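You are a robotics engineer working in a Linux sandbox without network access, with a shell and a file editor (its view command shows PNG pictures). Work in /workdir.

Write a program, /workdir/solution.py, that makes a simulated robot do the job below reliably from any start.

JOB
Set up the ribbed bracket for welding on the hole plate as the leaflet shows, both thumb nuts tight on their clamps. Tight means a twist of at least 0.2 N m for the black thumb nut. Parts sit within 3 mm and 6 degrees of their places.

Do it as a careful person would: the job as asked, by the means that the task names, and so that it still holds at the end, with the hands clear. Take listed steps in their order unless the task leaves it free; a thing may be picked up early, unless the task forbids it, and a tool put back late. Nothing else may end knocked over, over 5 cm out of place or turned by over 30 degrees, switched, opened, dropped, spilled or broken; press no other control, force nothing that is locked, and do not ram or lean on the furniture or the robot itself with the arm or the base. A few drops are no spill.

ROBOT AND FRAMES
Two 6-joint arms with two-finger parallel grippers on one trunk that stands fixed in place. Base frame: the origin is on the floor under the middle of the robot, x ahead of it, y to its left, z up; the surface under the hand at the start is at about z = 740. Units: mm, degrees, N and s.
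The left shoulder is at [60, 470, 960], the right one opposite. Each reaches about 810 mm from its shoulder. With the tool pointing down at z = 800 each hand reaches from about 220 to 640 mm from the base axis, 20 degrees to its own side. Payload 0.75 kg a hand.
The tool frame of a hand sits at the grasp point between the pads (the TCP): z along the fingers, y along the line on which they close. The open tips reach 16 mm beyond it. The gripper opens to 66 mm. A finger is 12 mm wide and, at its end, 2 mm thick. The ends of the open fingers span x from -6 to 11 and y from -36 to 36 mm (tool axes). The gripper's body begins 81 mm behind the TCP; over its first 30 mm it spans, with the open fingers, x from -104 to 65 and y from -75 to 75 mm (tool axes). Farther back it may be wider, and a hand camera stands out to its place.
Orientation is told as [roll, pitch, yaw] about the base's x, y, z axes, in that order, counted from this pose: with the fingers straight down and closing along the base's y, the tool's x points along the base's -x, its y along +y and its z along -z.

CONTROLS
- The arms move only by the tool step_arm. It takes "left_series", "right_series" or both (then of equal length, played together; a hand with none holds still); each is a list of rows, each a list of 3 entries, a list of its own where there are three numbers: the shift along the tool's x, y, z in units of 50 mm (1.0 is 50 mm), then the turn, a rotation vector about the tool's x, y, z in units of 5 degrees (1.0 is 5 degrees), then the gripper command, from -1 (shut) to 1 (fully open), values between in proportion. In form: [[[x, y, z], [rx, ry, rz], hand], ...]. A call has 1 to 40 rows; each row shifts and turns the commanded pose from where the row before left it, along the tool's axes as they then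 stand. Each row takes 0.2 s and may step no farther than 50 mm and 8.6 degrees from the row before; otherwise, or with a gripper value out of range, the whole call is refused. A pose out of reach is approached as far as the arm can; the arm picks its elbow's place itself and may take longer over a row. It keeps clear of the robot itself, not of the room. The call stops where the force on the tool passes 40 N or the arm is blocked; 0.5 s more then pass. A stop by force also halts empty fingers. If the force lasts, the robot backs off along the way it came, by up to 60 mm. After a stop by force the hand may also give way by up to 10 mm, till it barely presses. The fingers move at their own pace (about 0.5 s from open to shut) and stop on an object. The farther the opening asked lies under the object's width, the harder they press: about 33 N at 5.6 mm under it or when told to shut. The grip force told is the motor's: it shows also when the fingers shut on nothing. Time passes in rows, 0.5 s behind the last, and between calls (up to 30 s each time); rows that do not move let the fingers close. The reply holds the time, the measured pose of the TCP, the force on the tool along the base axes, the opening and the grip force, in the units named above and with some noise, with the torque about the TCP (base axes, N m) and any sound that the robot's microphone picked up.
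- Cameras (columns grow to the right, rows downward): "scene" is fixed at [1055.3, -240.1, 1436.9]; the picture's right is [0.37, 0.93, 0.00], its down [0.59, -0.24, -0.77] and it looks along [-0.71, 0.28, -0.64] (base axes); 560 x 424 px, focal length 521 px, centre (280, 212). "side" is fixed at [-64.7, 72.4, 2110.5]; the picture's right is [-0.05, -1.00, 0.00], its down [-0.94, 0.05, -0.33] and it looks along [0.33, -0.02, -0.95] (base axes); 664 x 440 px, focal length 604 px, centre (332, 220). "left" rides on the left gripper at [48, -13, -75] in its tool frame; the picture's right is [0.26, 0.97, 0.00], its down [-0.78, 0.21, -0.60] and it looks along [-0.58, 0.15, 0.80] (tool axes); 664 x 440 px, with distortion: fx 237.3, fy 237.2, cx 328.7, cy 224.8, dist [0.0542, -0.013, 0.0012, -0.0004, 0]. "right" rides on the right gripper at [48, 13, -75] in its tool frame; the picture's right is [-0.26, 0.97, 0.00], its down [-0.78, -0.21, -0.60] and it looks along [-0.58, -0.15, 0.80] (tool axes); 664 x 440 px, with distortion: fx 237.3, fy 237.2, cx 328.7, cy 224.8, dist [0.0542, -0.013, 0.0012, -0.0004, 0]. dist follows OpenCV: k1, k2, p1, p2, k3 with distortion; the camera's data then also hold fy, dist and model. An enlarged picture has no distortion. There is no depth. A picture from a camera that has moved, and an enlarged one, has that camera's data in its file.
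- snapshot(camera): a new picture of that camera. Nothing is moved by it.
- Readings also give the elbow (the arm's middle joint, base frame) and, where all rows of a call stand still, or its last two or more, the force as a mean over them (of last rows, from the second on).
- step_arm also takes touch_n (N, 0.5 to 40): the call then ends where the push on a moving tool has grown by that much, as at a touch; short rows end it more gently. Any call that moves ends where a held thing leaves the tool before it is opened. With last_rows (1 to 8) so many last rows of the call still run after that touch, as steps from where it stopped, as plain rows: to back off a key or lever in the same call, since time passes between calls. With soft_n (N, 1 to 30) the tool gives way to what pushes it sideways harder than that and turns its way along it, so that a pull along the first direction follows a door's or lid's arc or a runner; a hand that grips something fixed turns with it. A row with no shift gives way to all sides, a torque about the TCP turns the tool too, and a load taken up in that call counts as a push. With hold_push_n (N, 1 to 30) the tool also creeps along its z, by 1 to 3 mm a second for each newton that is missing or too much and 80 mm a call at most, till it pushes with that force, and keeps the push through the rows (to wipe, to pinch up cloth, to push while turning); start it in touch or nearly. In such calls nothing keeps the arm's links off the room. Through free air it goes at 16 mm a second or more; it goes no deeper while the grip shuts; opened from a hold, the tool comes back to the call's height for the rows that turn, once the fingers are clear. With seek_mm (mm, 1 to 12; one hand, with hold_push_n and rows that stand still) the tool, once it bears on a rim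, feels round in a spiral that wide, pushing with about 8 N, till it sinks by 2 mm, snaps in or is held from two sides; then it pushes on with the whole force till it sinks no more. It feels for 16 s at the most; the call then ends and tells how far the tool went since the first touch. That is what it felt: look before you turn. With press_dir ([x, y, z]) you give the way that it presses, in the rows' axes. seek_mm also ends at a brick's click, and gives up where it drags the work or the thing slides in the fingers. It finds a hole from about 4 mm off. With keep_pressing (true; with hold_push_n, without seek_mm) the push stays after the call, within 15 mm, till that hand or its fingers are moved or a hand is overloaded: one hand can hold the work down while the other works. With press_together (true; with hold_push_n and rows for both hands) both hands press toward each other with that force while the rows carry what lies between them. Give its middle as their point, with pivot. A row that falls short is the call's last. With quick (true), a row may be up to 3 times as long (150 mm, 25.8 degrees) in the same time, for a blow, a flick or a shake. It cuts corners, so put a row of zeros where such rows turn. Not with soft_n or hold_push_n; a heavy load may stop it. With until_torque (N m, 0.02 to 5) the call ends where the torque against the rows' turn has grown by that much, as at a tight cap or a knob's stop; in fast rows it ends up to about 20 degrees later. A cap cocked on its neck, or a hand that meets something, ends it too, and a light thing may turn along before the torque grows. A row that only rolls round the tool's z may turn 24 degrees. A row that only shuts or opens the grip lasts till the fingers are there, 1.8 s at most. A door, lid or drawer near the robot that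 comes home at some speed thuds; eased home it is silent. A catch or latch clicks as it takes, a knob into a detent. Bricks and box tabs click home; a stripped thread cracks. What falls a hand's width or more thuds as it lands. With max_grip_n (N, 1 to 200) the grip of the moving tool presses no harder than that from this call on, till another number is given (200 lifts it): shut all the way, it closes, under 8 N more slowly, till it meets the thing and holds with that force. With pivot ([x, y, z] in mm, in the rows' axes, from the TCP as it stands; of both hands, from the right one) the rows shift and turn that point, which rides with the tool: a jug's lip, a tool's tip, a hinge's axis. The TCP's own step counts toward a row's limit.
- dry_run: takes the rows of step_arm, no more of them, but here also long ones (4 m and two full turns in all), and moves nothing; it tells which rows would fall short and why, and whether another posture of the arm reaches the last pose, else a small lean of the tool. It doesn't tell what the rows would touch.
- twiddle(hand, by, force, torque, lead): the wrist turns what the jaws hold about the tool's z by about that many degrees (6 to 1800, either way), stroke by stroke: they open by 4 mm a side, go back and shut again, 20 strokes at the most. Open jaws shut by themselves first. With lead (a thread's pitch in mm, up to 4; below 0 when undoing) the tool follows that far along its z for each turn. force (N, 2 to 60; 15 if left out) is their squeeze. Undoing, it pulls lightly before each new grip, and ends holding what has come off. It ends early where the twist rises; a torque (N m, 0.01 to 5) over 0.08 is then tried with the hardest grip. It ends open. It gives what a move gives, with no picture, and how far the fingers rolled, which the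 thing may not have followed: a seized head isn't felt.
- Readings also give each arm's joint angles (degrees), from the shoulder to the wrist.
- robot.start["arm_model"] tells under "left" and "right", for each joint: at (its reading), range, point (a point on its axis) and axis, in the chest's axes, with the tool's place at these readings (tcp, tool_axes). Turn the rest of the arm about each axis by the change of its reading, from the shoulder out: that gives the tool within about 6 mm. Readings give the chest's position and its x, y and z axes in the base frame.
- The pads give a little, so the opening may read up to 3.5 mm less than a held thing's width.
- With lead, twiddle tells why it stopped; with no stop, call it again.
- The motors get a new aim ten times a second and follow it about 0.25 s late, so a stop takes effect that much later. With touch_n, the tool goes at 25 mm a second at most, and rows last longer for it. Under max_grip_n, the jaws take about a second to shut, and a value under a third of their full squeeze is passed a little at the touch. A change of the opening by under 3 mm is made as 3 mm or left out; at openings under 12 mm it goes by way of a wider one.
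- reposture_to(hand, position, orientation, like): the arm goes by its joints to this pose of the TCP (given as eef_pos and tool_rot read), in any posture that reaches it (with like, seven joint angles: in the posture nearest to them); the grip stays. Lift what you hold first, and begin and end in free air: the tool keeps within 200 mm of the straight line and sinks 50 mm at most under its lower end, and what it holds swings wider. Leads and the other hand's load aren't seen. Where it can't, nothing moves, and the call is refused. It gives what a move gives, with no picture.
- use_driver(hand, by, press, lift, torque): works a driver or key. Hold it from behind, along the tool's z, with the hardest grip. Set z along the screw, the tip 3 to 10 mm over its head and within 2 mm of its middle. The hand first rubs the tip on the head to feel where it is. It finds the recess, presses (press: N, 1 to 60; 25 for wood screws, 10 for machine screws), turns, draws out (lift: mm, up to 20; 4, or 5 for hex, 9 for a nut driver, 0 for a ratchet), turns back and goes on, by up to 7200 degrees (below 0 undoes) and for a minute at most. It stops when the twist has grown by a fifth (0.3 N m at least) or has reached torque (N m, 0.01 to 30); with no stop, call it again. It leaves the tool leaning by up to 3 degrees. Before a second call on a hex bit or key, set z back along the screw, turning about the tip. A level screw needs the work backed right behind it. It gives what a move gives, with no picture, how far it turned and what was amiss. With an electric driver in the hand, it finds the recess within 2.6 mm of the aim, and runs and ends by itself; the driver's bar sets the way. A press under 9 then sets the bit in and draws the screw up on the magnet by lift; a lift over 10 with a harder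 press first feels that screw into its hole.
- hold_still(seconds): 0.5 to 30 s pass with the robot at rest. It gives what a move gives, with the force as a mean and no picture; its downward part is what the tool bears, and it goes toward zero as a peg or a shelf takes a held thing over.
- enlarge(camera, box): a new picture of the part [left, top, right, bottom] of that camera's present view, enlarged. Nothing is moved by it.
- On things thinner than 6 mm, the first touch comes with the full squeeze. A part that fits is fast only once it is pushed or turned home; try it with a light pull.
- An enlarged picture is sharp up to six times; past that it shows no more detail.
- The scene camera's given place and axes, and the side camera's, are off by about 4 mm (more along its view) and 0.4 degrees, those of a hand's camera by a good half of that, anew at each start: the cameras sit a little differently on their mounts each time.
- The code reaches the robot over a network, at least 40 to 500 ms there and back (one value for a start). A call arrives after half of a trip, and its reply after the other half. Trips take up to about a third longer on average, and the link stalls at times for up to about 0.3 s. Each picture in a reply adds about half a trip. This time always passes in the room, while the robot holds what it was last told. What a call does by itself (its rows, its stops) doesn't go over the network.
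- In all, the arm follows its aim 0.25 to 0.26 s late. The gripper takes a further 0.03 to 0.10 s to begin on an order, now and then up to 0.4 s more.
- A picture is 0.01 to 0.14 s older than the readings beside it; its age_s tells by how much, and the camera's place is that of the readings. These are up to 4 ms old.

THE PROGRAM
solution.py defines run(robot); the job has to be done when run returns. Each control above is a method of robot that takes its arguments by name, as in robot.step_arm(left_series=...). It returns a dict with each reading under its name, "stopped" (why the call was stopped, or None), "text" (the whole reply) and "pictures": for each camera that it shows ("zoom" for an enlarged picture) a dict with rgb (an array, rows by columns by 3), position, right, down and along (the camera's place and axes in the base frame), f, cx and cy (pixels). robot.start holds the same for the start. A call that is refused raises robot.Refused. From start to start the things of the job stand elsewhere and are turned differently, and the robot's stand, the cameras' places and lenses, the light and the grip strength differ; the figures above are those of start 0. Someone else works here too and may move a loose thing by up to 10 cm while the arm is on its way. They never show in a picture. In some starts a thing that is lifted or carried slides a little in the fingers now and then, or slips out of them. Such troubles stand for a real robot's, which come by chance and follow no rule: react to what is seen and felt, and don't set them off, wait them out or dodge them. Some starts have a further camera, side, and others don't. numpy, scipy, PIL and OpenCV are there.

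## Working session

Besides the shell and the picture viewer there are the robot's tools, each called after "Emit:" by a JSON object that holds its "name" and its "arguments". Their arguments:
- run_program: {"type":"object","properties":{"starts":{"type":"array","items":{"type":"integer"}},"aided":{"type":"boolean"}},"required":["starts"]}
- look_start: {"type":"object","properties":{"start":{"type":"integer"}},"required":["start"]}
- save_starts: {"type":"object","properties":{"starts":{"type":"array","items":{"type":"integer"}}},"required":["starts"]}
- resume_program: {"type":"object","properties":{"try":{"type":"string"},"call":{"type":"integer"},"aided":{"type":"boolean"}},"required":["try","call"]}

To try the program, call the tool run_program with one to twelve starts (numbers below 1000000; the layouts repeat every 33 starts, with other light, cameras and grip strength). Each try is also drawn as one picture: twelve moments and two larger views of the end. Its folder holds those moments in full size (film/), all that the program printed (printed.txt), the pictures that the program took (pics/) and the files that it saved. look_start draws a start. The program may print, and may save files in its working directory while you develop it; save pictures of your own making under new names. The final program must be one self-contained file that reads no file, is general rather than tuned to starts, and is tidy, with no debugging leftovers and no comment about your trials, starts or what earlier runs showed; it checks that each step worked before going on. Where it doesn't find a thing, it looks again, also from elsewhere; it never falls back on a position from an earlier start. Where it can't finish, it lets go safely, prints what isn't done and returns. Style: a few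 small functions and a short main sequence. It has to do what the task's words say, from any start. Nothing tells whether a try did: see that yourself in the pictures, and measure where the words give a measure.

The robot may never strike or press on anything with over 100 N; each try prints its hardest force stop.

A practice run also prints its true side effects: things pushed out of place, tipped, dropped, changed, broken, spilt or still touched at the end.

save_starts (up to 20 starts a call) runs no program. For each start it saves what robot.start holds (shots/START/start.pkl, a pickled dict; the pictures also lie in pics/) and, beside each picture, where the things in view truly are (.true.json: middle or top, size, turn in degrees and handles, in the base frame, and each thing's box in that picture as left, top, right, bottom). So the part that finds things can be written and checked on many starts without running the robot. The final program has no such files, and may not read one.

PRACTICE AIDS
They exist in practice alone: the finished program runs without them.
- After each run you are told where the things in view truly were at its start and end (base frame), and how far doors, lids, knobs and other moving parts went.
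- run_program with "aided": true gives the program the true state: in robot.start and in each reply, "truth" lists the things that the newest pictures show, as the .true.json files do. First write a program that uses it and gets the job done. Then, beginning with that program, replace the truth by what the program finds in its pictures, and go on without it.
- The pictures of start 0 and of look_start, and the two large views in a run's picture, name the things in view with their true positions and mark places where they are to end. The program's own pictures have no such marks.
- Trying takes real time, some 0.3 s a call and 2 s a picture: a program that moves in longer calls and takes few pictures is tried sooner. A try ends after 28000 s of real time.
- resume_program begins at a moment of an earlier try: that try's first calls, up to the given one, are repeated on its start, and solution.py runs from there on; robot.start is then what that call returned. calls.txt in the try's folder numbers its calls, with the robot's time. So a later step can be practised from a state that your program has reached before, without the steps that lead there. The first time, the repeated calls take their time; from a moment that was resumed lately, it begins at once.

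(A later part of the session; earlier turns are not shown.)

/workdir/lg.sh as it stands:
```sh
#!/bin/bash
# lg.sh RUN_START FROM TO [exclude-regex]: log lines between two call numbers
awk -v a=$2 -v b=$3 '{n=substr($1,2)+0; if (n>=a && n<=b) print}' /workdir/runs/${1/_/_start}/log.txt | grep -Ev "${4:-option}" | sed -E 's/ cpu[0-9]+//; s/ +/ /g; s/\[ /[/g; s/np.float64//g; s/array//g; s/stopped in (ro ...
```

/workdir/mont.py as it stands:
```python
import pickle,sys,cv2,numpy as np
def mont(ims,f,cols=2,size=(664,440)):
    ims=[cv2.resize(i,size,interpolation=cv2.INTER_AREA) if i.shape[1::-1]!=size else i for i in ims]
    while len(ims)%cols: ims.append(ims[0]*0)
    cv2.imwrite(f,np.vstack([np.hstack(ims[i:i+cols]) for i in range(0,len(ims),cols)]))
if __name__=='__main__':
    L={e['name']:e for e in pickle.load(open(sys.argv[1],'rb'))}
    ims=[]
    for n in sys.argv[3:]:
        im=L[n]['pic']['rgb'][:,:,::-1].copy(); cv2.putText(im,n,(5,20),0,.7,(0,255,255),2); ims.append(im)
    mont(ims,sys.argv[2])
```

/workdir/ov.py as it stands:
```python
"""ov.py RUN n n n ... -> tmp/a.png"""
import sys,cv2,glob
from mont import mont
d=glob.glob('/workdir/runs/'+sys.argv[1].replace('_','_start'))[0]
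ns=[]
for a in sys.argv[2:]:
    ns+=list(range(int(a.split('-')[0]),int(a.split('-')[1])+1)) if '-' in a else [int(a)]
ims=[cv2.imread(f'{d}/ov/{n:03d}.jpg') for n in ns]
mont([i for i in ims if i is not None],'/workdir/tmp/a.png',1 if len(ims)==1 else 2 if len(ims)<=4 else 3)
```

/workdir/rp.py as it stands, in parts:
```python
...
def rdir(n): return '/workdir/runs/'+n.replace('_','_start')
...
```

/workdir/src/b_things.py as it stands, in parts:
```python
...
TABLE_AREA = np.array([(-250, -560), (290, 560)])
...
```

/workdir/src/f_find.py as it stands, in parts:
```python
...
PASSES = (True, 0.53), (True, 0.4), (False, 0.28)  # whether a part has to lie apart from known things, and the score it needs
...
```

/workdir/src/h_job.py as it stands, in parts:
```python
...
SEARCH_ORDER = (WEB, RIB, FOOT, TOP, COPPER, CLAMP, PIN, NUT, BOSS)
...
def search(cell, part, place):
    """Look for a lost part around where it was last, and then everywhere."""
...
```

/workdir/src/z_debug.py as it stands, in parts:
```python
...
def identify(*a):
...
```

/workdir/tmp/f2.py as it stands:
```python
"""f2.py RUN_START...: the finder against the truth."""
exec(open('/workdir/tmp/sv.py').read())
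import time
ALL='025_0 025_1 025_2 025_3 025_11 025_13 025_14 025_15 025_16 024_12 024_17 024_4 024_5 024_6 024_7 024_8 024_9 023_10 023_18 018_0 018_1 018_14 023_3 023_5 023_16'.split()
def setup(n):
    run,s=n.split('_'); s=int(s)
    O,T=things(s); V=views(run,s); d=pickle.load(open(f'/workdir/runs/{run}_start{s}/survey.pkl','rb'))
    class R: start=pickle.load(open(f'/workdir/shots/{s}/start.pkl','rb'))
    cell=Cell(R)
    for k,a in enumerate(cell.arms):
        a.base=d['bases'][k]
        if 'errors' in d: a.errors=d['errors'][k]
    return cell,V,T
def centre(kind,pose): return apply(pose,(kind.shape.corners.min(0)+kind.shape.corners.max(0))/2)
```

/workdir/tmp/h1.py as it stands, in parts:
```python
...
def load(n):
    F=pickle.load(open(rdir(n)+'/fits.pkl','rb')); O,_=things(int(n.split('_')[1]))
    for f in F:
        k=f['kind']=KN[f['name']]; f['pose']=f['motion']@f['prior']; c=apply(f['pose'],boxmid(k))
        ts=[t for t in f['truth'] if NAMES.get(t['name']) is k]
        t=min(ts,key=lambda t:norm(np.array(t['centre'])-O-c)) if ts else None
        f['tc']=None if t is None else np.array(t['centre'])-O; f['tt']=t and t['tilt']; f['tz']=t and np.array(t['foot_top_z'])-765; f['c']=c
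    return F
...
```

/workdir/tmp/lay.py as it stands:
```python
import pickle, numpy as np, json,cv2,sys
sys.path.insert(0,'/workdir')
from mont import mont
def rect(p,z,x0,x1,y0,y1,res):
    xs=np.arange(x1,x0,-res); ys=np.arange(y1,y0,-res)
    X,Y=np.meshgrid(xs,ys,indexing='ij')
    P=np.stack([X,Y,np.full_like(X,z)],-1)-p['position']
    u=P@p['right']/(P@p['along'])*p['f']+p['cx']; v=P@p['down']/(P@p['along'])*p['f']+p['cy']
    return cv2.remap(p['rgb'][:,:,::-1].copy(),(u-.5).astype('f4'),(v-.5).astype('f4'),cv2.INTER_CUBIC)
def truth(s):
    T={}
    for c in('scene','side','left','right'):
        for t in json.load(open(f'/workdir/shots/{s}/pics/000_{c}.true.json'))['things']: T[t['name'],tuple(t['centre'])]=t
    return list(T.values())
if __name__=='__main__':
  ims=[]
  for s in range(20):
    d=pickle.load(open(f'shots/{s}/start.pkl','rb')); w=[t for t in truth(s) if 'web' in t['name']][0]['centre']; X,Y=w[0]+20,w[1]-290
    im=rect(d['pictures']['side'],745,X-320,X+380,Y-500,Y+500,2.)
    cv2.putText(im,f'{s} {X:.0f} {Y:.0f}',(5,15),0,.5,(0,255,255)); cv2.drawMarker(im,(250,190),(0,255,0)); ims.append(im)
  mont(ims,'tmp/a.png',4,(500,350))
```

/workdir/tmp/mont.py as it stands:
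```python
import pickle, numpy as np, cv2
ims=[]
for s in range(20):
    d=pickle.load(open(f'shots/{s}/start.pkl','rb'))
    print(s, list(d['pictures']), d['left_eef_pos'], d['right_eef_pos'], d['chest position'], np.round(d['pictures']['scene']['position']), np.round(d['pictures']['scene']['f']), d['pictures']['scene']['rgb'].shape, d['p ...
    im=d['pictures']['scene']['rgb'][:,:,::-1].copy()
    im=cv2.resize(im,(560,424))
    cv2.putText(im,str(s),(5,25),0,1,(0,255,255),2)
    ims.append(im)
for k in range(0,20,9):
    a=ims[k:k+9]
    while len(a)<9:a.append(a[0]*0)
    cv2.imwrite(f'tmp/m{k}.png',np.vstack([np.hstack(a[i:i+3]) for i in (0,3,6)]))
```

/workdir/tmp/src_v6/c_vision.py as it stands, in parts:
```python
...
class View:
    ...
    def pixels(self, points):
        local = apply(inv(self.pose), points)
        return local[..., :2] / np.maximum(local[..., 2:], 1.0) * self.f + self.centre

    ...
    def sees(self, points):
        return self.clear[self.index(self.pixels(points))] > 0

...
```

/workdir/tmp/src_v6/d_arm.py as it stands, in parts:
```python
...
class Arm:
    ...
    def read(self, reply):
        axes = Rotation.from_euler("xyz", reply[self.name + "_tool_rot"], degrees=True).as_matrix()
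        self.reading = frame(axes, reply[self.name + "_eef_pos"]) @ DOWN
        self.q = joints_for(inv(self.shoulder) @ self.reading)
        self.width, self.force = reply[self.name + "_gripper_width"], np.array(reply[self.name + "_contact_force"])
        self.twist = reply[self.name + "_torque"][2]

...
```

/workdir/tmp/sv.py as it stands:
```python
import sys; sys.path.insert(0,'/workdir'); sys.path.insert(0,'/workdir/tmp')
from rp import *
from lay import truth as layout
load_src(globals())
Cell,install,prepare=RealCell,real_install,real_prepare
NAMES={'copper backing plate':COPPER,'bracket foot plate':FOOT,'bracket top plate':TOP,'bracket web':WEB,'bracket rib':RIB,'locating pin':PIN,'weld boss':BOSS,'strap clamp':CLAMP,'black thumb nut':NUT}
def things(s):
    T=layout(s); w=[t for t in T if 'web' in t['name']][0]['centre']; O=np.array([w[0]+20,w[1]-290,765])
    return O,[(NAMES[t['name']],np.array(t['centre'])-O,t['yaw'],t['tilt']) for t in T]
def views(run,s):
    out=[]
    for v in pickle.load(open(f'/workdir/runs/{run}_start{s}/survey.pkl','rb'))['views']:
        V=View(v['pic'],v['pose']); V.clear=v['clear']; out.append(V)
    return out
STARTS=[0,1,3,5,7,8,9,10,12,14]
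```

```bash
cd /workdir; W=170 ./lg.sh 029_26 860 890 "settle|register|option" | head -30; python3 ov.py 029_26 230 247 249 251 253 255 256 257
```

```text
[864 t1737] found [('weld boss', [196.0, 313.0, -12.0])]
[864 t1737] plan weld boss 4.71 ('left', 'fit', ([0. , 0. , 11.5]), 22, 40, 40)
[867 t1749] close weld boss #255 score 0.82 n193 [-0.44 -0.13 -0.74 0.21 -0.04 -0. ]
[867 t1749] collar weld boss 0.45 0.18
[870 t1754] gripped left 20.40 22 [1.86 1.04 -0.53 0.31 -0.17 0. ]
[872 t1756] held weld boss #256 score 0.74 n145 [-0.21 -0.15 0.03 1.11 -1.2 -0.05]
[872 t1756] held weld boss #257 score 0.76 n144 [-0.21 -0.17 0.03 1.17 -1.24 -0.08]
[872 t1756] leg weld boss 1.39 fit
[874 t1762] held weld boss #259 score 0.70 n134 [0.12 0.15 0.1 -0.35 -0.52 0.01]
[874 t1762] held weld boss #260 score 0.72 n137 [0.06 0.15 0.1 -0.42 -0.72 0. ]
[878 t1766] held weld boss #262 score 0.74 n135 [0.06 0.08 0.1 -0.3 -0.45 0. ]
[878 t1766] held weld boss #263 score 0.75 n136 [0.01 0.11 0.12 -0.36 -0.62 -0. ]
[879 t1768] sink weld boss 0.00 1.77 4.27 [0.44 -0.21 -0.01 -0.17 -0.2 0. ]
[880 t1770] sink weld boss 0.00 -3.00 0.36 [0.61 0.12 -0.02 -0.22 -0.03 0. ]
[881 t1770] held weld boss #265 score 0.54 n118 [-0.03 -0.07 0.02 -0.22 -0.36 0. ]
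[881 t1770] held weld boss #266 score 0.53 n119 [-0.01 -0.11 0.01 -0.31 -0.49 0.01]
[881 t1770] held weld boss #267 score 0.56 n101 [-0.19 0.09 0.1 -0.37 -1.32 -0.05]
[881 t1770] inserted weld boss 0.56 0.46 0.00
[886 t1776] confirm weld boss #269 score 0.81 n167 [0.13 -0.21 0.12 -0.01 0.03 -0. ]
[886 t1776] confirmed weld boss [0.25 0.12] 
[887 t1781] end
```

View /workdir/tmp/a.png

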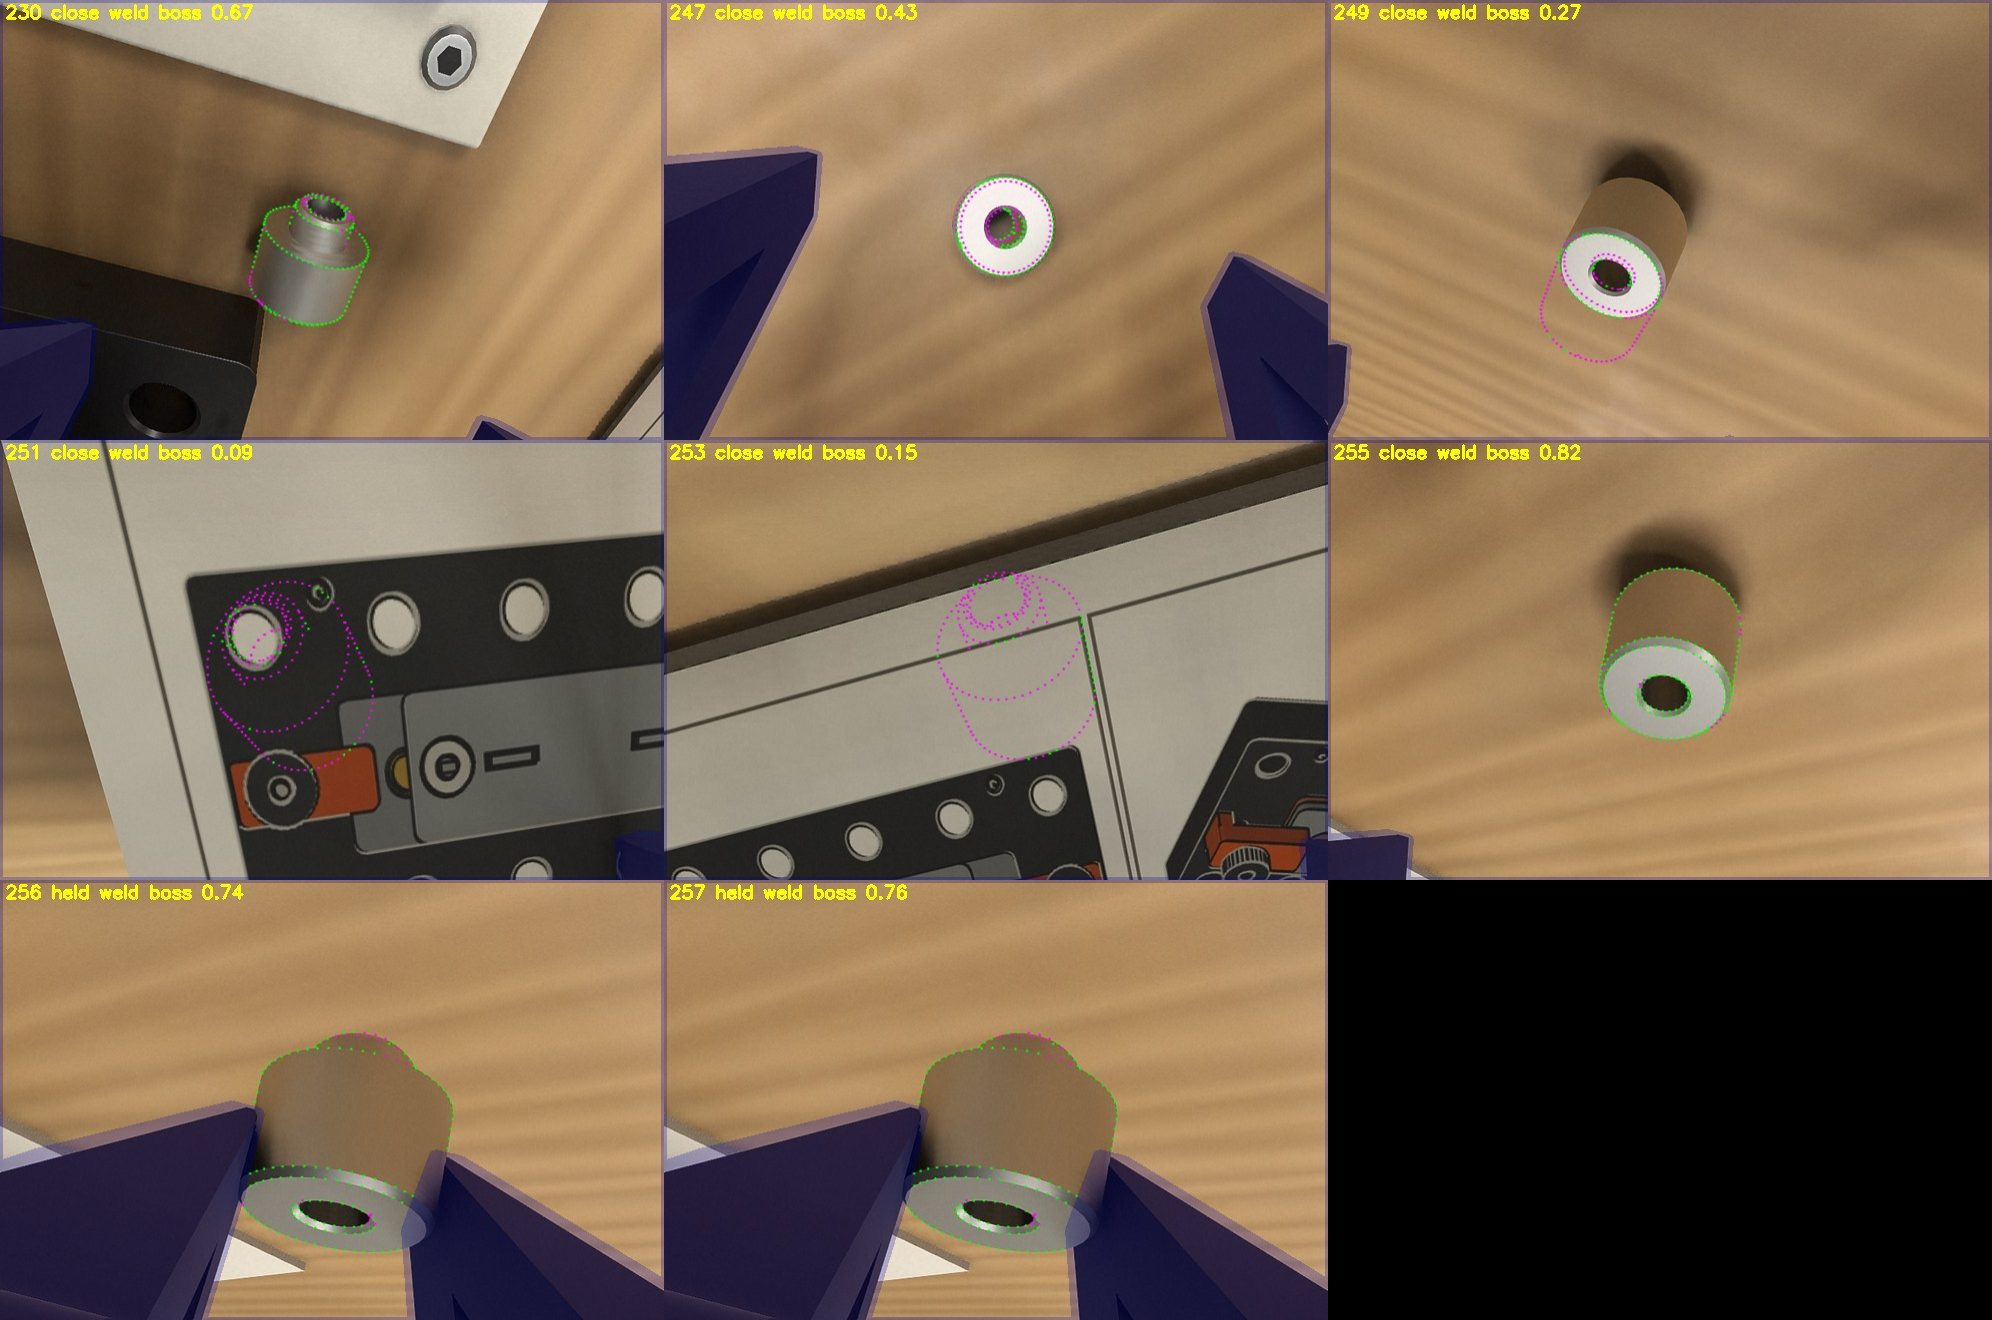

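Emit:
{"name": "save_starts", "arguments": {"starts": [20,21,22,23,24,25,26,27,28,29,30,31,32]}}

```text
shots/20: start.pkl, pics/000_scene.true.json, pics/000_right.true.json, pics/000_left.true.json, pics/000_side.true.json
shots/21: start.pkl, pics/000_scene.true.json, pics/000_right.true.json, pics/000_left.true.json, pics/000_side.true.json
shots/22: start.pkl, pics/000_scene.true.json, pics/000_right.true.json, pics/000_left.true.json, pics/000_side.true.json
shots/23: start.pkl, pics/000_scene.true.json, pics/000_right.true.json, pics/000_left.true.json, pics/000_side.true.json
shots/24: start.pkl, pics/000_scene.true.json, pics/000_right.true.json, pics/000_left.true.json, pics/000_side.true.json
shots/25: start.pkl, pics/000_scene.true.json, pics/000_right.true.json, pics/000_left.true.json, pics/000_side.true.json
shots/26: start.pkl, pics/000_scene.true.json, pics/000_right.true.json, pics/000_left.true.json, pics/000_side.true.json
shots/27: start.pkl, pics/000_scene.true.json, pics/000_right.true.json, pics/000_left.true.json, pics/000_side.true.json
shots/28: start.pkl, pics/000_scene.true.json, pics/000_right.true.json, pics/000_left.true.json, pics/000_side.true.json
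shots/29: start.pkl, pics/000_scene.true.json, pics/000_right.true.json, pics/000_left.true.json, pics/000_side.true.json
shots/30: start.pkl, pics/000_scene.true.json, pics/000_right.true.json, pics/000_left.true.json, pics/000_side.true.json
shots/31: start.pkl, pics/000_scene.true.json, pics/000_right.true.json, pics/000_left.true.json, pics/000_side.true.json
shots/32: start.pkl, pics/000_scene.true.json, pics/000_right.true.json, pics/000_left.true.json, pics/000_side.true.json
```

```bash
cd /workdir; cat rp.py | head -40; cat > tmp/sl.py <<'E'
import glob,pickle,re,numpy as np
def replies(d):
    f=open(d+'/replies.pkl','rb')
    while True:
        try:
            n,a,r=pickle.load(f); r.pop('pictures',None); yield n,a,r
        except EOFError: return
for d in sorted(glob.glob('runs/02[3-9]_start*')):
    try: L=open(d+'/log.txt').read().splitlines()
    except: continue
    ev=[]
    last=None
    for l in L:
        if ' gripped ' in l: last=l
        if 'MISHAP' in l and 'slipped' in l and last: ev.append((l,last)); last=None
    if not ev: continue
    try: R=list(replies(d))
    except Exception as e: continue
    for l,g in ev:
        c=int(l[1:].split()[0]); cg=int(g[1:].split()[0]); hand=g.split('gripped ')[1].split()[0]
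        k=re.search('the (.*) slipped',l)[1]
        if c>=len(R): continue
        r,rg=R[c][2],R[cg][2]
        if k=='thumb nut' and not r['stopped']: continue
        print(d[5:],k,'calls',cg,c,'dt %.1f'%(r['t']-rg['t']),'from',np.round(rg[hand+'_eef_pos']),'at',np.round(r[hand+'_eef_pos']),(r['stopped'] or '')[:20],len(R[c][1].get(hand+'_series',[])), re.sub(r'.*fingers','',l)[:120])
E
python3 tmp/sl.py
```

```text
"""Helpers to read a try's records."""
import pickle,glob,cv2,numpy as np,sys
np.set_printoptions(precision=2,suppress=True,linewidth=220)
def rdir(n): return '/workdir/runs/'+n.replace('_','_start')
def replies(n,pics=False):
    out=[]
    with open(rdir(n)+'/replies.pkl','rb') as f:
        while True:
            try: name,args,r=pickle.load(f)
            except Exception: break
            if pics:
                for p in r['pictures'].values(): p['rgb']=cv2.imdecode(p['rgb'],1)
            out.append((name,args,r))
    return out
def load_src(g,extra=()):
    for f in sorted(glob.glob('/workdir/src/*.py'))+list(extra): exec(compile(open(f).read(),f,'exec'),g)
024_start12 thumb nut calls 337 392 dt 171.0 from [ 297. -291.  767.] at [478. -91. 815.] stopped in row 40 (r 40  <[-83, 185, -17] y-169.0 t0> <[0, -125, 29] y17.0 t0>
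024_start12 thumb nut calls 407 409 dt 6.8 from [ 489. -104.  813.] at [479. -89. 815.] stopped in row 20 (r 20  <[-83, 185, -17] y-169.0 t0> <[0, -125, 29] y13.0 t0>
024_start12 thumb nut calls 423 432 dt 29.5 from [ 492. -106.  813.] at [478. -91. 813.] stopped in row 39 (r 40  <[-83, 185, -17] y-169.0 t0> <[0, -125, 29] y12.0 t0>
024_start12 thumb nut calls 446 472 dt 56.9 from [ 493. -108.  810.] at [485. -91. 816.] stopped in row 14 (r 19  <[-83, 185, -17] y-169.0 t0> <[0, -125, 29] y9.0 t0>
024_start12 thumb nut calls 486 488 dt 7.0 from [ 489. -104.  811.] at [479. -88. 814.] stopped in row 20 (r 20  <[-83, 185, -17] y-169.0 t0> <[0, -125, 29] y44.0 t0>
024_start17 strap clamp calls 179 182 dt 6.0 from [267. 277. 769.] at [337. 216. 844.] stopped in row 10 (l 22  <[0, -115, 11] y-90.0 t0> <[-38, 206, -9] y-3.0 t180>
024_start4 locating pin calls 84 87 dt 4.2 from [444. 167. 787.] at [448. 164. 857.] stopped in row 4 (le 26  <[-88, 252, 1] y-41.0 t1> <[0, -75, 1] y80.0 t0>
024_start4 strap clamp calls 196 199 dt 4.7 from [354. 166. 769.] at [390. 134. 840.] stopped in row 6 (le 14  <[-340, 191, -707] y29.0 t90> <[0, -116, 11] y-89.0 t0>
024_start6 thumb nut calls 388 398 dt 31.7 from [442. 194. 814.] at [452. 199. 820.] stopped in row 6 (le 7  <[0, 125, 29] y-50.0 t0> <[0, -125, 29] y25.0 t0>
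024_start6 rib calls 650 653 dt 4.8 from [429.  63. 819.] at [425.  61. 886.] stopped in row 7 (le 7  <[58, 356, 5] y0.0 t0> <[58, 312, 5] y0.0 t0> <[-125, -15, 0] y-1.0 t180> <[0, -48, 34] y-180.0 t0>
024_start8 thumb nut calls 373 436 dt 179.8 from [352. 169. 767.] at [535. 179. 815.] stopped in row 21 (l 40  <[0, -125, 29] y-98.0 t0> <[0, 125, 29] y-5.0 t0>
024_start8 thumb nut calls 450 467 dt 52.1 from [542. 194. 815.] at [525. 184. 811.] stopped in row 18 (l 40  <[0, -125, 29] y-98.0 t0> <[0, 125, 29] y-95.0 t0>
024_start8 thumb nut calls 481 498 dt 52.5 from [541. 192. 812.] at [553. 206. 815.] stopped in row 40 (l 40  <[0, -125, 29] y-98.0 t0> <[0, 125, 29] y-98.0 t0>
024_start8 thumb nut calls 512 529 dt 52.2 from [540. 190. 814.] at [554. 203. 814.] stopped in row 40 (l 40  <[0, -125, 29] y-98.0 t0> <[0, 125, 29] y-101.0 t0>
024_start8 thumb nut calls 544 612 dt 148.6 from [541. 189. 817.] at [517. 182. 803.] stopped in row 18 (l 22  <[0, -125, 29] y-98.0 t0> <[0, 125, 29] y-106.0 t0>
024_start9 copper plate calls 108 109 dt 2.0 from [ 295. -196.  761.] at [ 294. -195.  794.] stopped in row 5 (ri 7  <[-147, -280, -13] y-93.0 t0>
024_start9 thumb nut calls 225 289 dt 177.1 from [265. -49. 766.] at [452. -66. 812.] stopped in row 18 (r 40  <[-140, -50, -17] y98.0 t0> <[0, -125, 29] y134.0 t0>
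025_start14 rib calls 670 671 dt 2.5 from [628. 291. 787.] at [629. 291. 824.] stopped in row 7 (le 7  <[58, 356, 5] y0.0 t0> <[58, 312, 5] y0.0 t0> <[58, 268, 5] y0.0 t0> <[54, 224, 5] y0.0 t0>
026_start14 strap clamp calls 262 265 dt 4.8 from [449. -10. 762.] at [450. -11. 800.] stopped in row 4 (le 4  <[-131, -86, -18] y49.0 t11> <[0, -115, 11] y-90.0 t0>
026_start14 thumb nut calls 328 331 dt 6.6 from [ 403. -138.  768.] at [594. -64. 836.] stopped in row 13 (r 13  <[115, 186, -17] y68.0 t0> <[-58, -122, 8] y22.0 t180>
026_start5 strap clamp calls 210 211 dt 2.6 from [325. 170. 768.] at [326. 170. 803.] stopped in row 7 (le 7  <[0, -116, 11] y-90.0 t0> <[-112, 95, -18] y-120.0 t11>
026_start5 top plate calls 563 566 dt 6.4 from [ 518. -250.  761.] at [509. -79. 859.] stopped in row 9 (ri 18  <[74, -200, -4] y-105.0 t7>
029_start22 strap clamp calls 282 285 dt 5.3 from [286. 187. 767.] at [397. 193. 819.] stopped in row 7 (le 14  
029_start22 weld boss calls 773 774 dt 2.6 from [347.  31. 766.] at [347.  31. 800.] stopped in row 7 (le 7  
029_start25 copper plate calls 147 148 dt 2.2 from [ 375. -394.  764.] at [ 376. -395.  799.] stopped in row 6 (ri 7  
029_start25 top plate calls 669 672 dt 4.0 from [ 593. -324.  760.] at [ 593. -310.  835.] stopped in row 4 (ri 5  
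029_start28 copper plate calls 242 247 dt 10.1 from [ 340. -204.  757.] at [492.  19. 843.] stopped in row 2 (ri 2  
```

```bash
cd /workdir; cat tmp/hs.py tmp/f5.py tmp/g1.py; ls runs/*/survey.pkl | wc -l; ls runs/*/survey.pkl | sed 's/runs.//; s/.survey.pkl//' | tr '\n' ' '
```

```text
"""hs.py RUN_START...: replays a try up to its first survey and saves the views and the arms' state."""
import sys,os,pickle,re,cv2,numpy as np
sys.path.insert(0,'/workdir')
from rp import replies,rdir
def go(n):
    src=open(rdir(n)+'/solution.py').read()
    G={'__name__':'sol'}; exec(src,G)
    R=replies(n)
    dec=lambda r: dict(r,pictures={k:dict(p,rgb=cv2.imdecode(p['rgb'],1)) for k,p in r['pictures'].items()})
    class Robot:
        Refused=KeyError; i=0; start=dec(R[0][2]); truth=None
        def __getattr__(s,name):
            def call(**k):
                s.i+=1
                assert R[s.i][0]==name,(s.i,name,R[s.i][0])
                return dec(R[s.i][2])
            return call
    robot=Robot(); cells=[]
    for k in('trace','checkpoint','say','note'): G[k]=lambda *a:None
    def Cell(r): cells.append(G['RealCell'](r)); return cells[0]
    def identify(cell,kind,views,*a):
        pickle.dump(dict(views=[dict(pic=dict(rgb=v.rgb,f=v.f,cx=v.centre[0]+.5,cy=v.centre[1]+.5),pose=v.pose,clear=v.clear) for v in views],
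            bases=[a.base for a in cell.arms],errors=[a.errors for a in cell.arms],mounts=[a.mount for a in cell.arms]),open(rdir(n)+'/survey.pkl','wb'))
        print(n,robot.i,len(views)); raise EOFError
    G.update(Cell=Cell,install=G['real_install'],prepare=G['real_prepare'],identify=identify)
    try: G['run'].__closure__[0].cell_contents(robot)
    except EOFError: pass
for n in sys.argv[1:]: go(n)
exec(open('/workdir/tmp/f2.py').read())
sets=[a for a in sys.argv[1:] if '_' in a] or (ALL[int(sys.argv[1])::2])
for n in sets:
    cell,V,T=setup(n); opts={}; t0=time.process_time(); late=set()
    def note(w,name,*a): opts.setdefault(name,[]).append(a)
    for apart,least in PASSES:
        for kind in SEARCH_ORDER:
            if least<.5 and any(p.kind is kind and p.pose is None for p in cell.parts): late.add(kind)
            identify(cell,kind,V,TABLE_AREA,apart,least)
    line=[]
    for kind in SEARCH_ORDER:
        tr=np.array([c for k,c,_,_ in T if k is kind]); out=[]
        for p in cell.parts:
            if p.kind is kind:
                if p.pose is None: out.append('LOST'); continue
                c=centre(kind,p.pose); e=norm(tr-c,axis=1).min(); sc=[o[0] for o in opts[kind.name] if norm(o[1]-p.middle)<.01][0]
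                out.append(tuple(round(float(x),2) for x in(sc,e,p.pose[2,2])))
        false=max([o[0] for o in opts[kind.name] if norm(tr-o[1],axis=1).min()>15]+[0])
        bad=any(o=="LOST" or o[1]>9 for o in out) or sum(o[2]<.9 for o in out)!=sum(k is kind and t==90 for k,_,_,t in T)
        line.append(f"{kind.name.split()[-1 if 'plate' not in kind.name else 0][:4]}{'*'*(kind in late)} "+(f"BAD{out}" if bad else f"{min(o[0] for o in out):.2f}")+f"/{false:.2f}"[:5])
    print(n,f'{time.process_time()-t0:.0f}s',' '.join(line).replace('0.','.'),flush=True)
exec(open('/workdir/tmp/f2.py').read())
n=sys.argv[1]; cell,V,T=setup(n)
kind=[k for k,_ in LEAFLET if k.name.startswith(sys.argv[2])][0]
k,c,yaw,t=[x for x in T if x[0] is kind][0]
pose=shift(*c)@turn(2,yaw)@shift(*-(kind.shape.corners.min(0)+kind.shape.corners.max(0))/2)
print(c,yaw,t, judge(V,kind,pose,cell.bodies()))
ims=[]
for i,v in enumerate(V):
    s=v.sees(apply(pose,thinned(kind.shape.solid,80))).mean()
    if s>0.3:
        f=fit(v,[(kind.shape,pose)],c,doubt(2,.3)); print(i,round(s,2),round(f.score,2),f.count,round(stands_out(v,kind,f.motion@pose),2))
        im=v.rgb.copy(); 
        for p in visible_edges(v,[(kind.shape,pose)],most=150)[1]: cv2.circle(im,tuple(int(x) for x in p),1,(255,0,0),-1)
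        cv2.putText(im,str(i),(10,30),0,1,(255,0,0),2)
        ims.append(im)
while len(ims)%2: ims.append(ims[0]*0)
cv2.imwrite('/workdir/tmp/a.png',np.vstack([np.hstack(ims[i:i+2]) for i in range(0,min(len(ims),6),2)])[...,::-1])
50
016_start0 016_start1 018_start0 018_start1 018_start10 018_start12 018_start14 018_start3 018_start5 018_start7 018_start8 018_start9 023_start10 023_start12 023_start16 023_start17 023_start18 023_start3 023_start4 023_start5 023_start6 023_start7 023_start8 023_start9 024_start12 024_start17 024_start4 024_start5 024_start6 024_start7 024_start8 024_start9 025_start0 025_start1 025_start11 025_start13 025_start14 025_start15 025_start16 025_start2 025_start3 026_start1 026_start10 026_start11 026_start14 026_start4 026_start5 026_start6 026_start7 026_start8 
```

```bash
cd /workdir; cat > tmp/tb.py <<'E'
import json,glob,numpy as np,sys
for s in range(33):
    T={}
    for f in glob.glob(f'shots/{s}/pics/*.true.json'):
        j=json.load(open(f))
        for t in (j if isinstance(j,list) else j.get('things',j.get('truth'))): T[t['name'],tuple(np.round(t['centre']))]=t
    web=[t for t in T.values() if 'web' in t['name']]
    if not web: print(s,'no web'); continue
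    o=np.r_[np.add(web[0]['centre'][:2],(20,-290)),765]
    print(s,o[:2].round(),' '.join(f"{t['name'].split()[-1][:5]}{np.subtract(t['centre'],o).round().astype(int).tolist()}t{t.get('tilt')}".replace(' ','') for t in T.values() if any(k in t['name'] for k in('boss','nut','clamp')) ))
E
python3 tmp/tb.py
```

```text
0 [440.  70.] boss[-102,277,-15]t0 clamp[-207,218,-18]t11 boss[118,-20,-15]t0 clamp[-170,-65,-18]t11 nut[-77,198,-17]t0 nut[-142,-131,-17]t0
1 [ 540. -130.] boss[8,399,-15]t0 clamp[-180,-60,-18]t11 boss[-69,356,-14]t90 clamp[-218,306,-18]t11 nut[98,92,-17]t0 nut[-178,91,-17]t0
2 [540. -30.] boss[-31,442,-15]t0 clamp[-146,-69,-18]t11 boss[-213,162,-15]t0 clamp[-224,-50,-18]t11 nut[105,102,-17]t0 nut[-157,-205,-17]t0
3 [490.  20.] boss[138,167,-15]t0 clamp[-205,153,-18]t11 boss[-193,-31,-15]t0 clamp[-154,-169,-18]t11 nut[121,-127,-17]t0 nut[116,90,-17]t0
4 [540. -80.] boss[-110,66,-15]t0 clamp[-186,242,-18]t11 boss[-184,-108,-15]t0 clamp[-69,192,-16]t5 nut[-206,-276,-17]t0 nut[-125,-27,-17]t0
5 [440.  70.] boss[158,61,-15]t0 clamp[-172,-190,-18]t11 boss[87,180,-15]t0 clamp[-117,95,-14]t2 nut[119,-11,-17]t0 nut[143,-225,-17]t0
6 [440.  70.] boss[-207,-39,-15]t0 clamp[-213,206,-18]t11 boss[120,-111,-15]t0 clamp[-193,-212,-18]t11 nut[-129,-87,-17]t0 nut[-123,-144,-17]t0
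7 [440.  70.] boss[224,235,-15]t0 clamp[-184,195,-14]t1 boss[-105,358,-15]t0 clamp[-132,-69,-18]t11 nut[-212,-125,-17]t0 nut[-111,-124,-17]t0
8 [540.  70.] boss[4,166,-15]t0 clamp[-87,212,-18]t11 boss[61,193,-10]t0 clamp[-194,-31,-18]t11 nut[-109,-110,-17]t0 nut[-192,101,-17]t0
9 [440.  70.] boss[160,272,-15]t0 clamp[125,-65,-18]t11 boss[183,327,-15]t0 clamp[-101,245,-14]t1 nut[-140,-50,-17]t0 nut[-175,-123,-17]t0
10 [490.  20.] boss[194,274,-15]t0 clamp[-206,114,-18]t11 boss[-88,188,-14]t90 clamp[-216,199,-18]t11 nut[-185,-118,-17]t0 nut[-116,-64,-17]t0
11 [540.  20.] boss[-152,-70,-15]t0 clamp[-119,4,-14]t0 boss[-98,189,-15]t0 clamp[127,-104,-18]t11 nut[108,41,-17]t0 nut[101,-168,-17]t0
12 [490.  20.] boss[-193,159,-15]t0 clamp[-154,-135,-18]t11 boss[115,103,-15]t0 clamp[-139,-60,-18]t11 nut[-83,185,-17]t0 nut[-195,-313,-17]t0
13 [490.  70.] boss[-78,169,-15]t0 clamp[-134,-44,-18]t11 boss[-200,92,-15]t0 clamp[-103,387,-18]t11 nut[166,-6,-17]t0 nut[-145,82,-17]t0
14 [590.  70.] boss[18,170,-15]t0 clamp[-141,-87,-18]t11 boss[61,-189,-15]t0 clamp[-214,-247,-18]t11 nut[115,186,-17]t0 nut[-148,-164,-17]t0
15 [490.  20.] boss[117,118,-15]t0 clamp[-205,-317,-18]t11 boss[-163,-133,-15]t0 clamp[-179,-87,-18]t11 nut[115,-23,-17]t0 nut[-201,-244,-17]t0
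16 [490.  20.] boss[-197,215,-15]t0 clamp[-155,88,-18]t11 boss[164,200,-15]t0 clamp[-180,-155,-18]t11 nut[130,-104,-17]t0 nut[-121,-119,-17]t0
17 [440.  20.] boss[129,258,-15]t0 clamp[-179,-67,-18]t11 boss[79,166,-15]t0 clamp[-172,254,-14]t1 nut[-124,-31,-17]t0 nut[117,-125,-17]t0
18 [440.  70.] boss[-204,229,-15]t0 clamp[-67,289,-16]t5 boss[117,138,-15]t0 clamp[-118,-129,-18]t11 nut[120,15,-17]t0 nut[-99,-416,-17]t0
19 [490. -80.] boss[-28,179,-15]t0 clamp[-125,-63,-18]t11 boss[5,436,-15]t0 clamp[-200,-35,-18]t11 nut[-157,-180,-17]t0 nut[-103,-196,-17]t0
20 [490. -30.] boss[-75,258,-15]t0 clamp[-223,297,-18]t11 boss[-175,373,-15]t0 clamp[120,79,-18]t11 nut[118,5,-17]t0 nut[-164,-144,-17]t0
21 [440.  70.] boss[-136,-85,-15]t0 clamp[-200,-242,-18]t11 boss[-201,132,-15]t0 clamp[115,-107,-18]t11 nut[-58,173,-17]t0 nut[133,-8,-17]t0
22 [490. 120.] boss[109,-2,-15]t0 clamp[131,-113,-18]t11 boss[112,119,-15]t0 clamp[-201,73,-14]t0 nut[-218,-82,-17]t0 nut[-160,-35,-17]t0
23 [440.  70.] boss[106,-2,-15]t0 clamp[-189,110,-18]t11 boss[113,123,-15]t0 clamp[-187,19,-14]t0 nut[-146,-78,-17]t0 nut[-106,-162,-17]t0
24 [440.  70.] boss[173,326,-15]t0 clamp[-165,-59,-18]t11 boss[-46,178,-15]t0 clamp[-209,-90,-18]t11 nut[56,-191,-17]t0 nut[118,-187,-17]t0
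25 [490. -80.] boss[117,-78,-15]t0 clamp[-175,-123,-18]t11 boss[-114,-40,-15]t0 clamp[-219,252,-18]t11 nut[-213,-64,-17]t0 nut[-160,-19,-17]t0
26 [490.  20.] boss[196,312,-15]t0 clamp[-125,-183,-18]t11 boss[75,165,-14]t90 clamp[-204,-264,-18]t11 nut[-138,-123,-17]t0 nut[-198,-143,-17]t0
27 [490. -80.] boss[-82,194,-15]t0 clamp[-178,-70,-18]t11 boss[-214,139,-15]t0 clamp[-156,19,-14]t0 nut[-163,-126,-17]t0 nut[-199,-259,-17]t0
28 [490.  20.] boss[17,169,-14]t90 clamp[-166,114,-14]t1 boss[-72,160,-15]t0 clamp[113,134,-18]t11 nut[-149,-40,-17]t0 nut[71,-208,-17]t0
29 [490.  20.] boss[-115,80,-15]t0 clamp[-188,-119,-18]t11 boss[-114,410,-15]t0 clamp[-146,-46,-18]t11 nut[-212,-176,-17]t0 nut[-131,-174,-17]t0
30 [440.  70.] boss[95,176,-15]t0 clamp[-95,287,-18]t11 boss[-193,-109,-15]t0 clamp[-213,252,-18]t11 nut[-110,-58,-17]t0 nut[109,-134,-17]t0
31 [440.  70.] boss[164,185,-15]t0 clamp[-135,-128,-18]t11 boss[-97,446,-15]t0 clamp[-225,-66,-18]t11 nut[110,-23,-17]t0 nut[-166,-44,-17]t0
32 [ 490. -130.] boss[-93,174,-15]t0 clamp[-223,41,-18]t11 boss[-104,-127,-15]t0 clamp[-216,158,-18]t11 nut[-213,-229,-17]t0 nut[-185,-127,-17]t0
```

```bash
cd /workdir; export OMP_NUM_THREADS=1; cat tmp/f2.py; (python3 tmp/hs.py 029_20 029_21 029_22 029_23 029_24 & python3 tmp/hs.py 029_25 029_26 029_27 029_28; wait); cat tmp/g2.py
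```

```text
"""f2.py RUN_START...: the finder against the truth."""
exec(open('/workdir/tmp/sv.py').read())
import time
ALL='025_0 025_1 025_2 025_3 025_11 025_13 025_14 025_15 025_16 024_12 024_17 024_4 024_5 024_6 024_7 024_8 024_9 023_10 023_18 018_0 018_1 018_14 023_3 023_5 023_16'.split()
def setup(n):
    run,s=n.split('_'); s=int(s)
    O,T=things(s); V=views(run,s); d=pickle.load(open(f'/workdir/runs/{run}_start{s}/survey.pkl','rb'))
    class R: start=pickle.load(open(f'/workdir/shots/{s}/start.pkl','rb'))
    cell=Cell(R)
    for k,a in enumerate(cell.arms):
        a.base=d['bases'][k]
        if 'errors' in d: a.errors=d['errors'][k]
    return cell,V,T
def centre(kind,pose): return apply(pose,(kind.shape.corners.min(0)+kind.shape.corners.max(0))/2)
029_25 73 20
029_26 79 22
029_27 73 20
029_28 76 21
029_20 74 20
029_21 72 20
029_22 82 24
029_23 74 21
029_24 76 22
exec(open('/workdir/tmp/f2.py').read())
n=sys.argv[1]; cell,V,T=setup(n)
kind=[k for k,_ in LEAFLET if k.name.startswith(sys.argv[2])][0]
k,c,yaw,t=[x for x in T if x[0] is kind][0]
print(c,yaw)
def note(*a): pass
for kk in (WEB,RIB): identify(cell,kk,V,TABLE_AREA,True)
relief=cell.relief()
known = [*FURNITURE_BLOCKS * (kind.tint in ("steel", "black")), LEAFLET_BLOCK, *(apply(pose, shape.corners) for shape, pose in cell.bodies())]
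R=sorted((g for v in V for g in guesses(v,kind,relief,TABLE_AREA,known)),key=lambda g:-g[0])
for s,p,v in R[:40]:
    f=fit(v,[(kind.shape,p)],apply(p,kind.shape.middle),resting_doubt(kind,p,3.5))
    print(V.index(v),round(s,2),apply(p,kind.shape.middle).round(),rotvec(p[:3,:3]).round(), round(f.score,2), apply(f.motion@p,kind.shape.middle).round(),round(v.sees(apply(p,thinned(kind.shape.solid,80))).mean(),2))
```

```bash
cd /workdir; export OMP_NUM_THREADS=1; cat tmp/sv.py; (python3 tmp/f5.py 029_20 029_21 029_22 029_23 029_24 & python3 tmp/f5.py 029_25 029_26 029_27 029_28; wait); cat > tmp/g3.py <<'E'
"""g3.py RUN_START x y z: crops of all survey views round a point"""
exec(open('/workdir/tmp/f2.py').read())
cell,V,T=setup(sys.argv[1]); c=np.array(sys.argv[2:5],float); ims=[]
for i,v in enumerate(V):
    if v.sees(c[None])[0]:
        x,y=v.pixels(c); im=cv2.resize(cv2.getRectSubPix(v.rgb,(110,110),(float(x),float(y))),(330,330),interpolation=cv2.INTER_CUBIC)
        cv2.putText(im,str(i),(5,25),0,.8,(255,0,0),2); ims.append(im)
cv2.imwrite('/workdir/tmp/a.png',np.hstack(ims[:6])[...,::-1])
E
python3 tmp/g3.py 029_28 17 169 -14
```

```text
import sys; sys.path.insert(0,'/workdir'); sys.path.insert(0,'/workdir/tmp')
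from rp import *
from lay import truth as layout
load_src(globals())
Cell,install,prepare=RealCell,real_install,real_prepare
NAMES={'copper backing plate':COPPER,'bracket foot plate':FOOT,'bracket top plate':TOP,'bracket web':WEB,'bracket rib':RIB,'locating pin':PIN,'weld boss':BOSS,'strap clamp':CLAMP,'black thumb nut':NUT}
def things(s):
    T=layout(s); w=[t for t in T if 'web' in t['name']][0]['centre']; O=np.array([w[0]+20,w[1]-290,765])
    return O,[(NAMES[t['name']],np.array(t['centre'])-O,t['yaw'],t['tilt']) for t in T]
def views(run,s):
    out=[]
    for v in pickle.load(open(f'/workdir/runs/{run}_start{s}/survey.pkl','rb'))['views']:
        V=View(v['pic'],v['pose']); V.clear=v['clear']; out.append(V)
    return out
STARTS=[0,1,3,5,7,8,9,10,12,14]
029_20 36s web .43/.00 rib .37/.00 foot .70/.44 top .72/.40 copp .69/.21 clam .72/.21 pin .68/.19 nut .66/.29 boss .53/.25
029_25 40s web .37/.00 rib .37/.00 foot .72/.41 top .78/.40 copp .74/.20 clam .72/.17 pin .63/.19 nut .67/.22 boss* .52/.29
029_21 49s web .41/.00 rib .40/.00 foot .68/.57 top .70/.49 copp .65/.39 clam .65/.28 pin .72/.20 nut .70/.33 boss* .50/.29
029_26 56s web .38/.00 rib .39/.00 foot .74/.50 top .76/.46 copp .71/.34 clam .72/.18 pin .71/.18 nut .78/.28 boss* .31/.30
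029_22 45s web .47/.00 rib .39/.00 foot .79/.50 top .73/.41 copp .77/.08 clam .71/.31 pin .61/.17 nut .66/.36 boss .54/.22
029_27 43s web .38/.00 rib .38/.00 foot .69/.46 top .73/.43 copp .75/.33 clam .70/.25 pin .60/.18 nut .67/.32 boss* .50/.26
029_23 40s web .43/.00 rib .38/.00 foot .75/.34 top .67/.35 copp .77/.26 clam .56/.20 pin .56/.22 nut .69/.35 boss .57/.33
029_28 55s web .34/.00 rib .38/.00 foot .68/.46 top .68/.45 copp .84/.26 clam .67/.26 pin .68/.19 nut .70/.28 boss* .34/.31
029_24 55s web .37/.00 rib .41/.00 foot .70/.41 top .75/.37 copp .63/.35 clam .65/.35 pin .62/.22 nut .67/.32 boss* .45/.25
```

View /workdir/tmp/a.png

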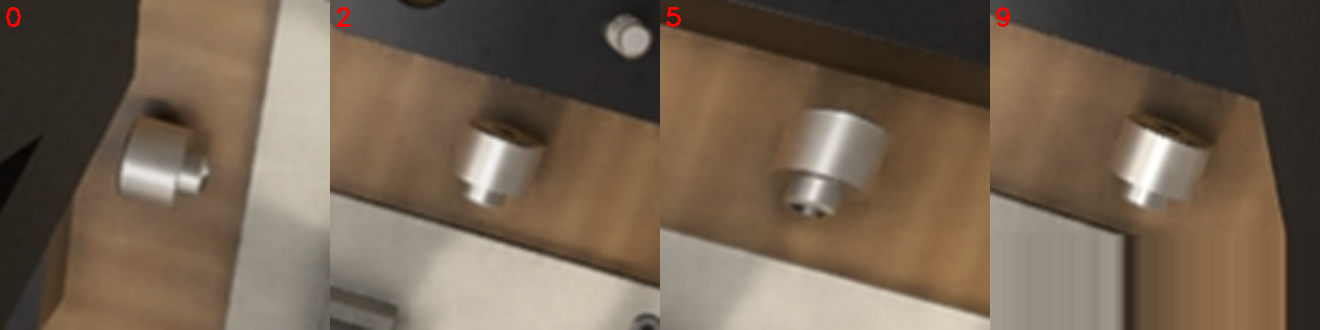

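```bash
cd /workdir; export OMP_NUM_THREADS=1; cp -r src tmp/src_v7; cat > tmp/f6.py <<'E'
"""cache the poses that the finder gives for all but the bosses"""
exec(open('/workdir/tmp/f2.py').read())
import os
S='025_0 025_1 025_2 025_3 026_4 026_5 026_6 026_7 026_8 024_9 026_10 026_11 024_12 025_13 026_14 025_15 025_16 024_17 023_18 029_20 029_21 029_22 029_23 029_24 029_25 029_26 029_27 029_28 026_1 023_10'.split()
def note(*a): pass
if __name__=='__main__' and sys.argv[0].endswith('f6.py'):
  for n in S[int(sys.argv[1])::2]:
    cell,V,T=setup(n)
    for (apart,least),kind in itertools.product(PASSES,SEARCH_ORDER[:-1]): identify(cell,kind,V,TABLE_AREA,apart,least)
    pickle.dump([p.pose for p in cell.parts],open(rdir(n)+'/found.pkl','wb'))
E
time (python3 tmp/f6.py 0 & python3 tmp/f6.py 1; wait)
```

```text
real	6m29.670s
user	12m49.660s
sys	0m0.764s
```

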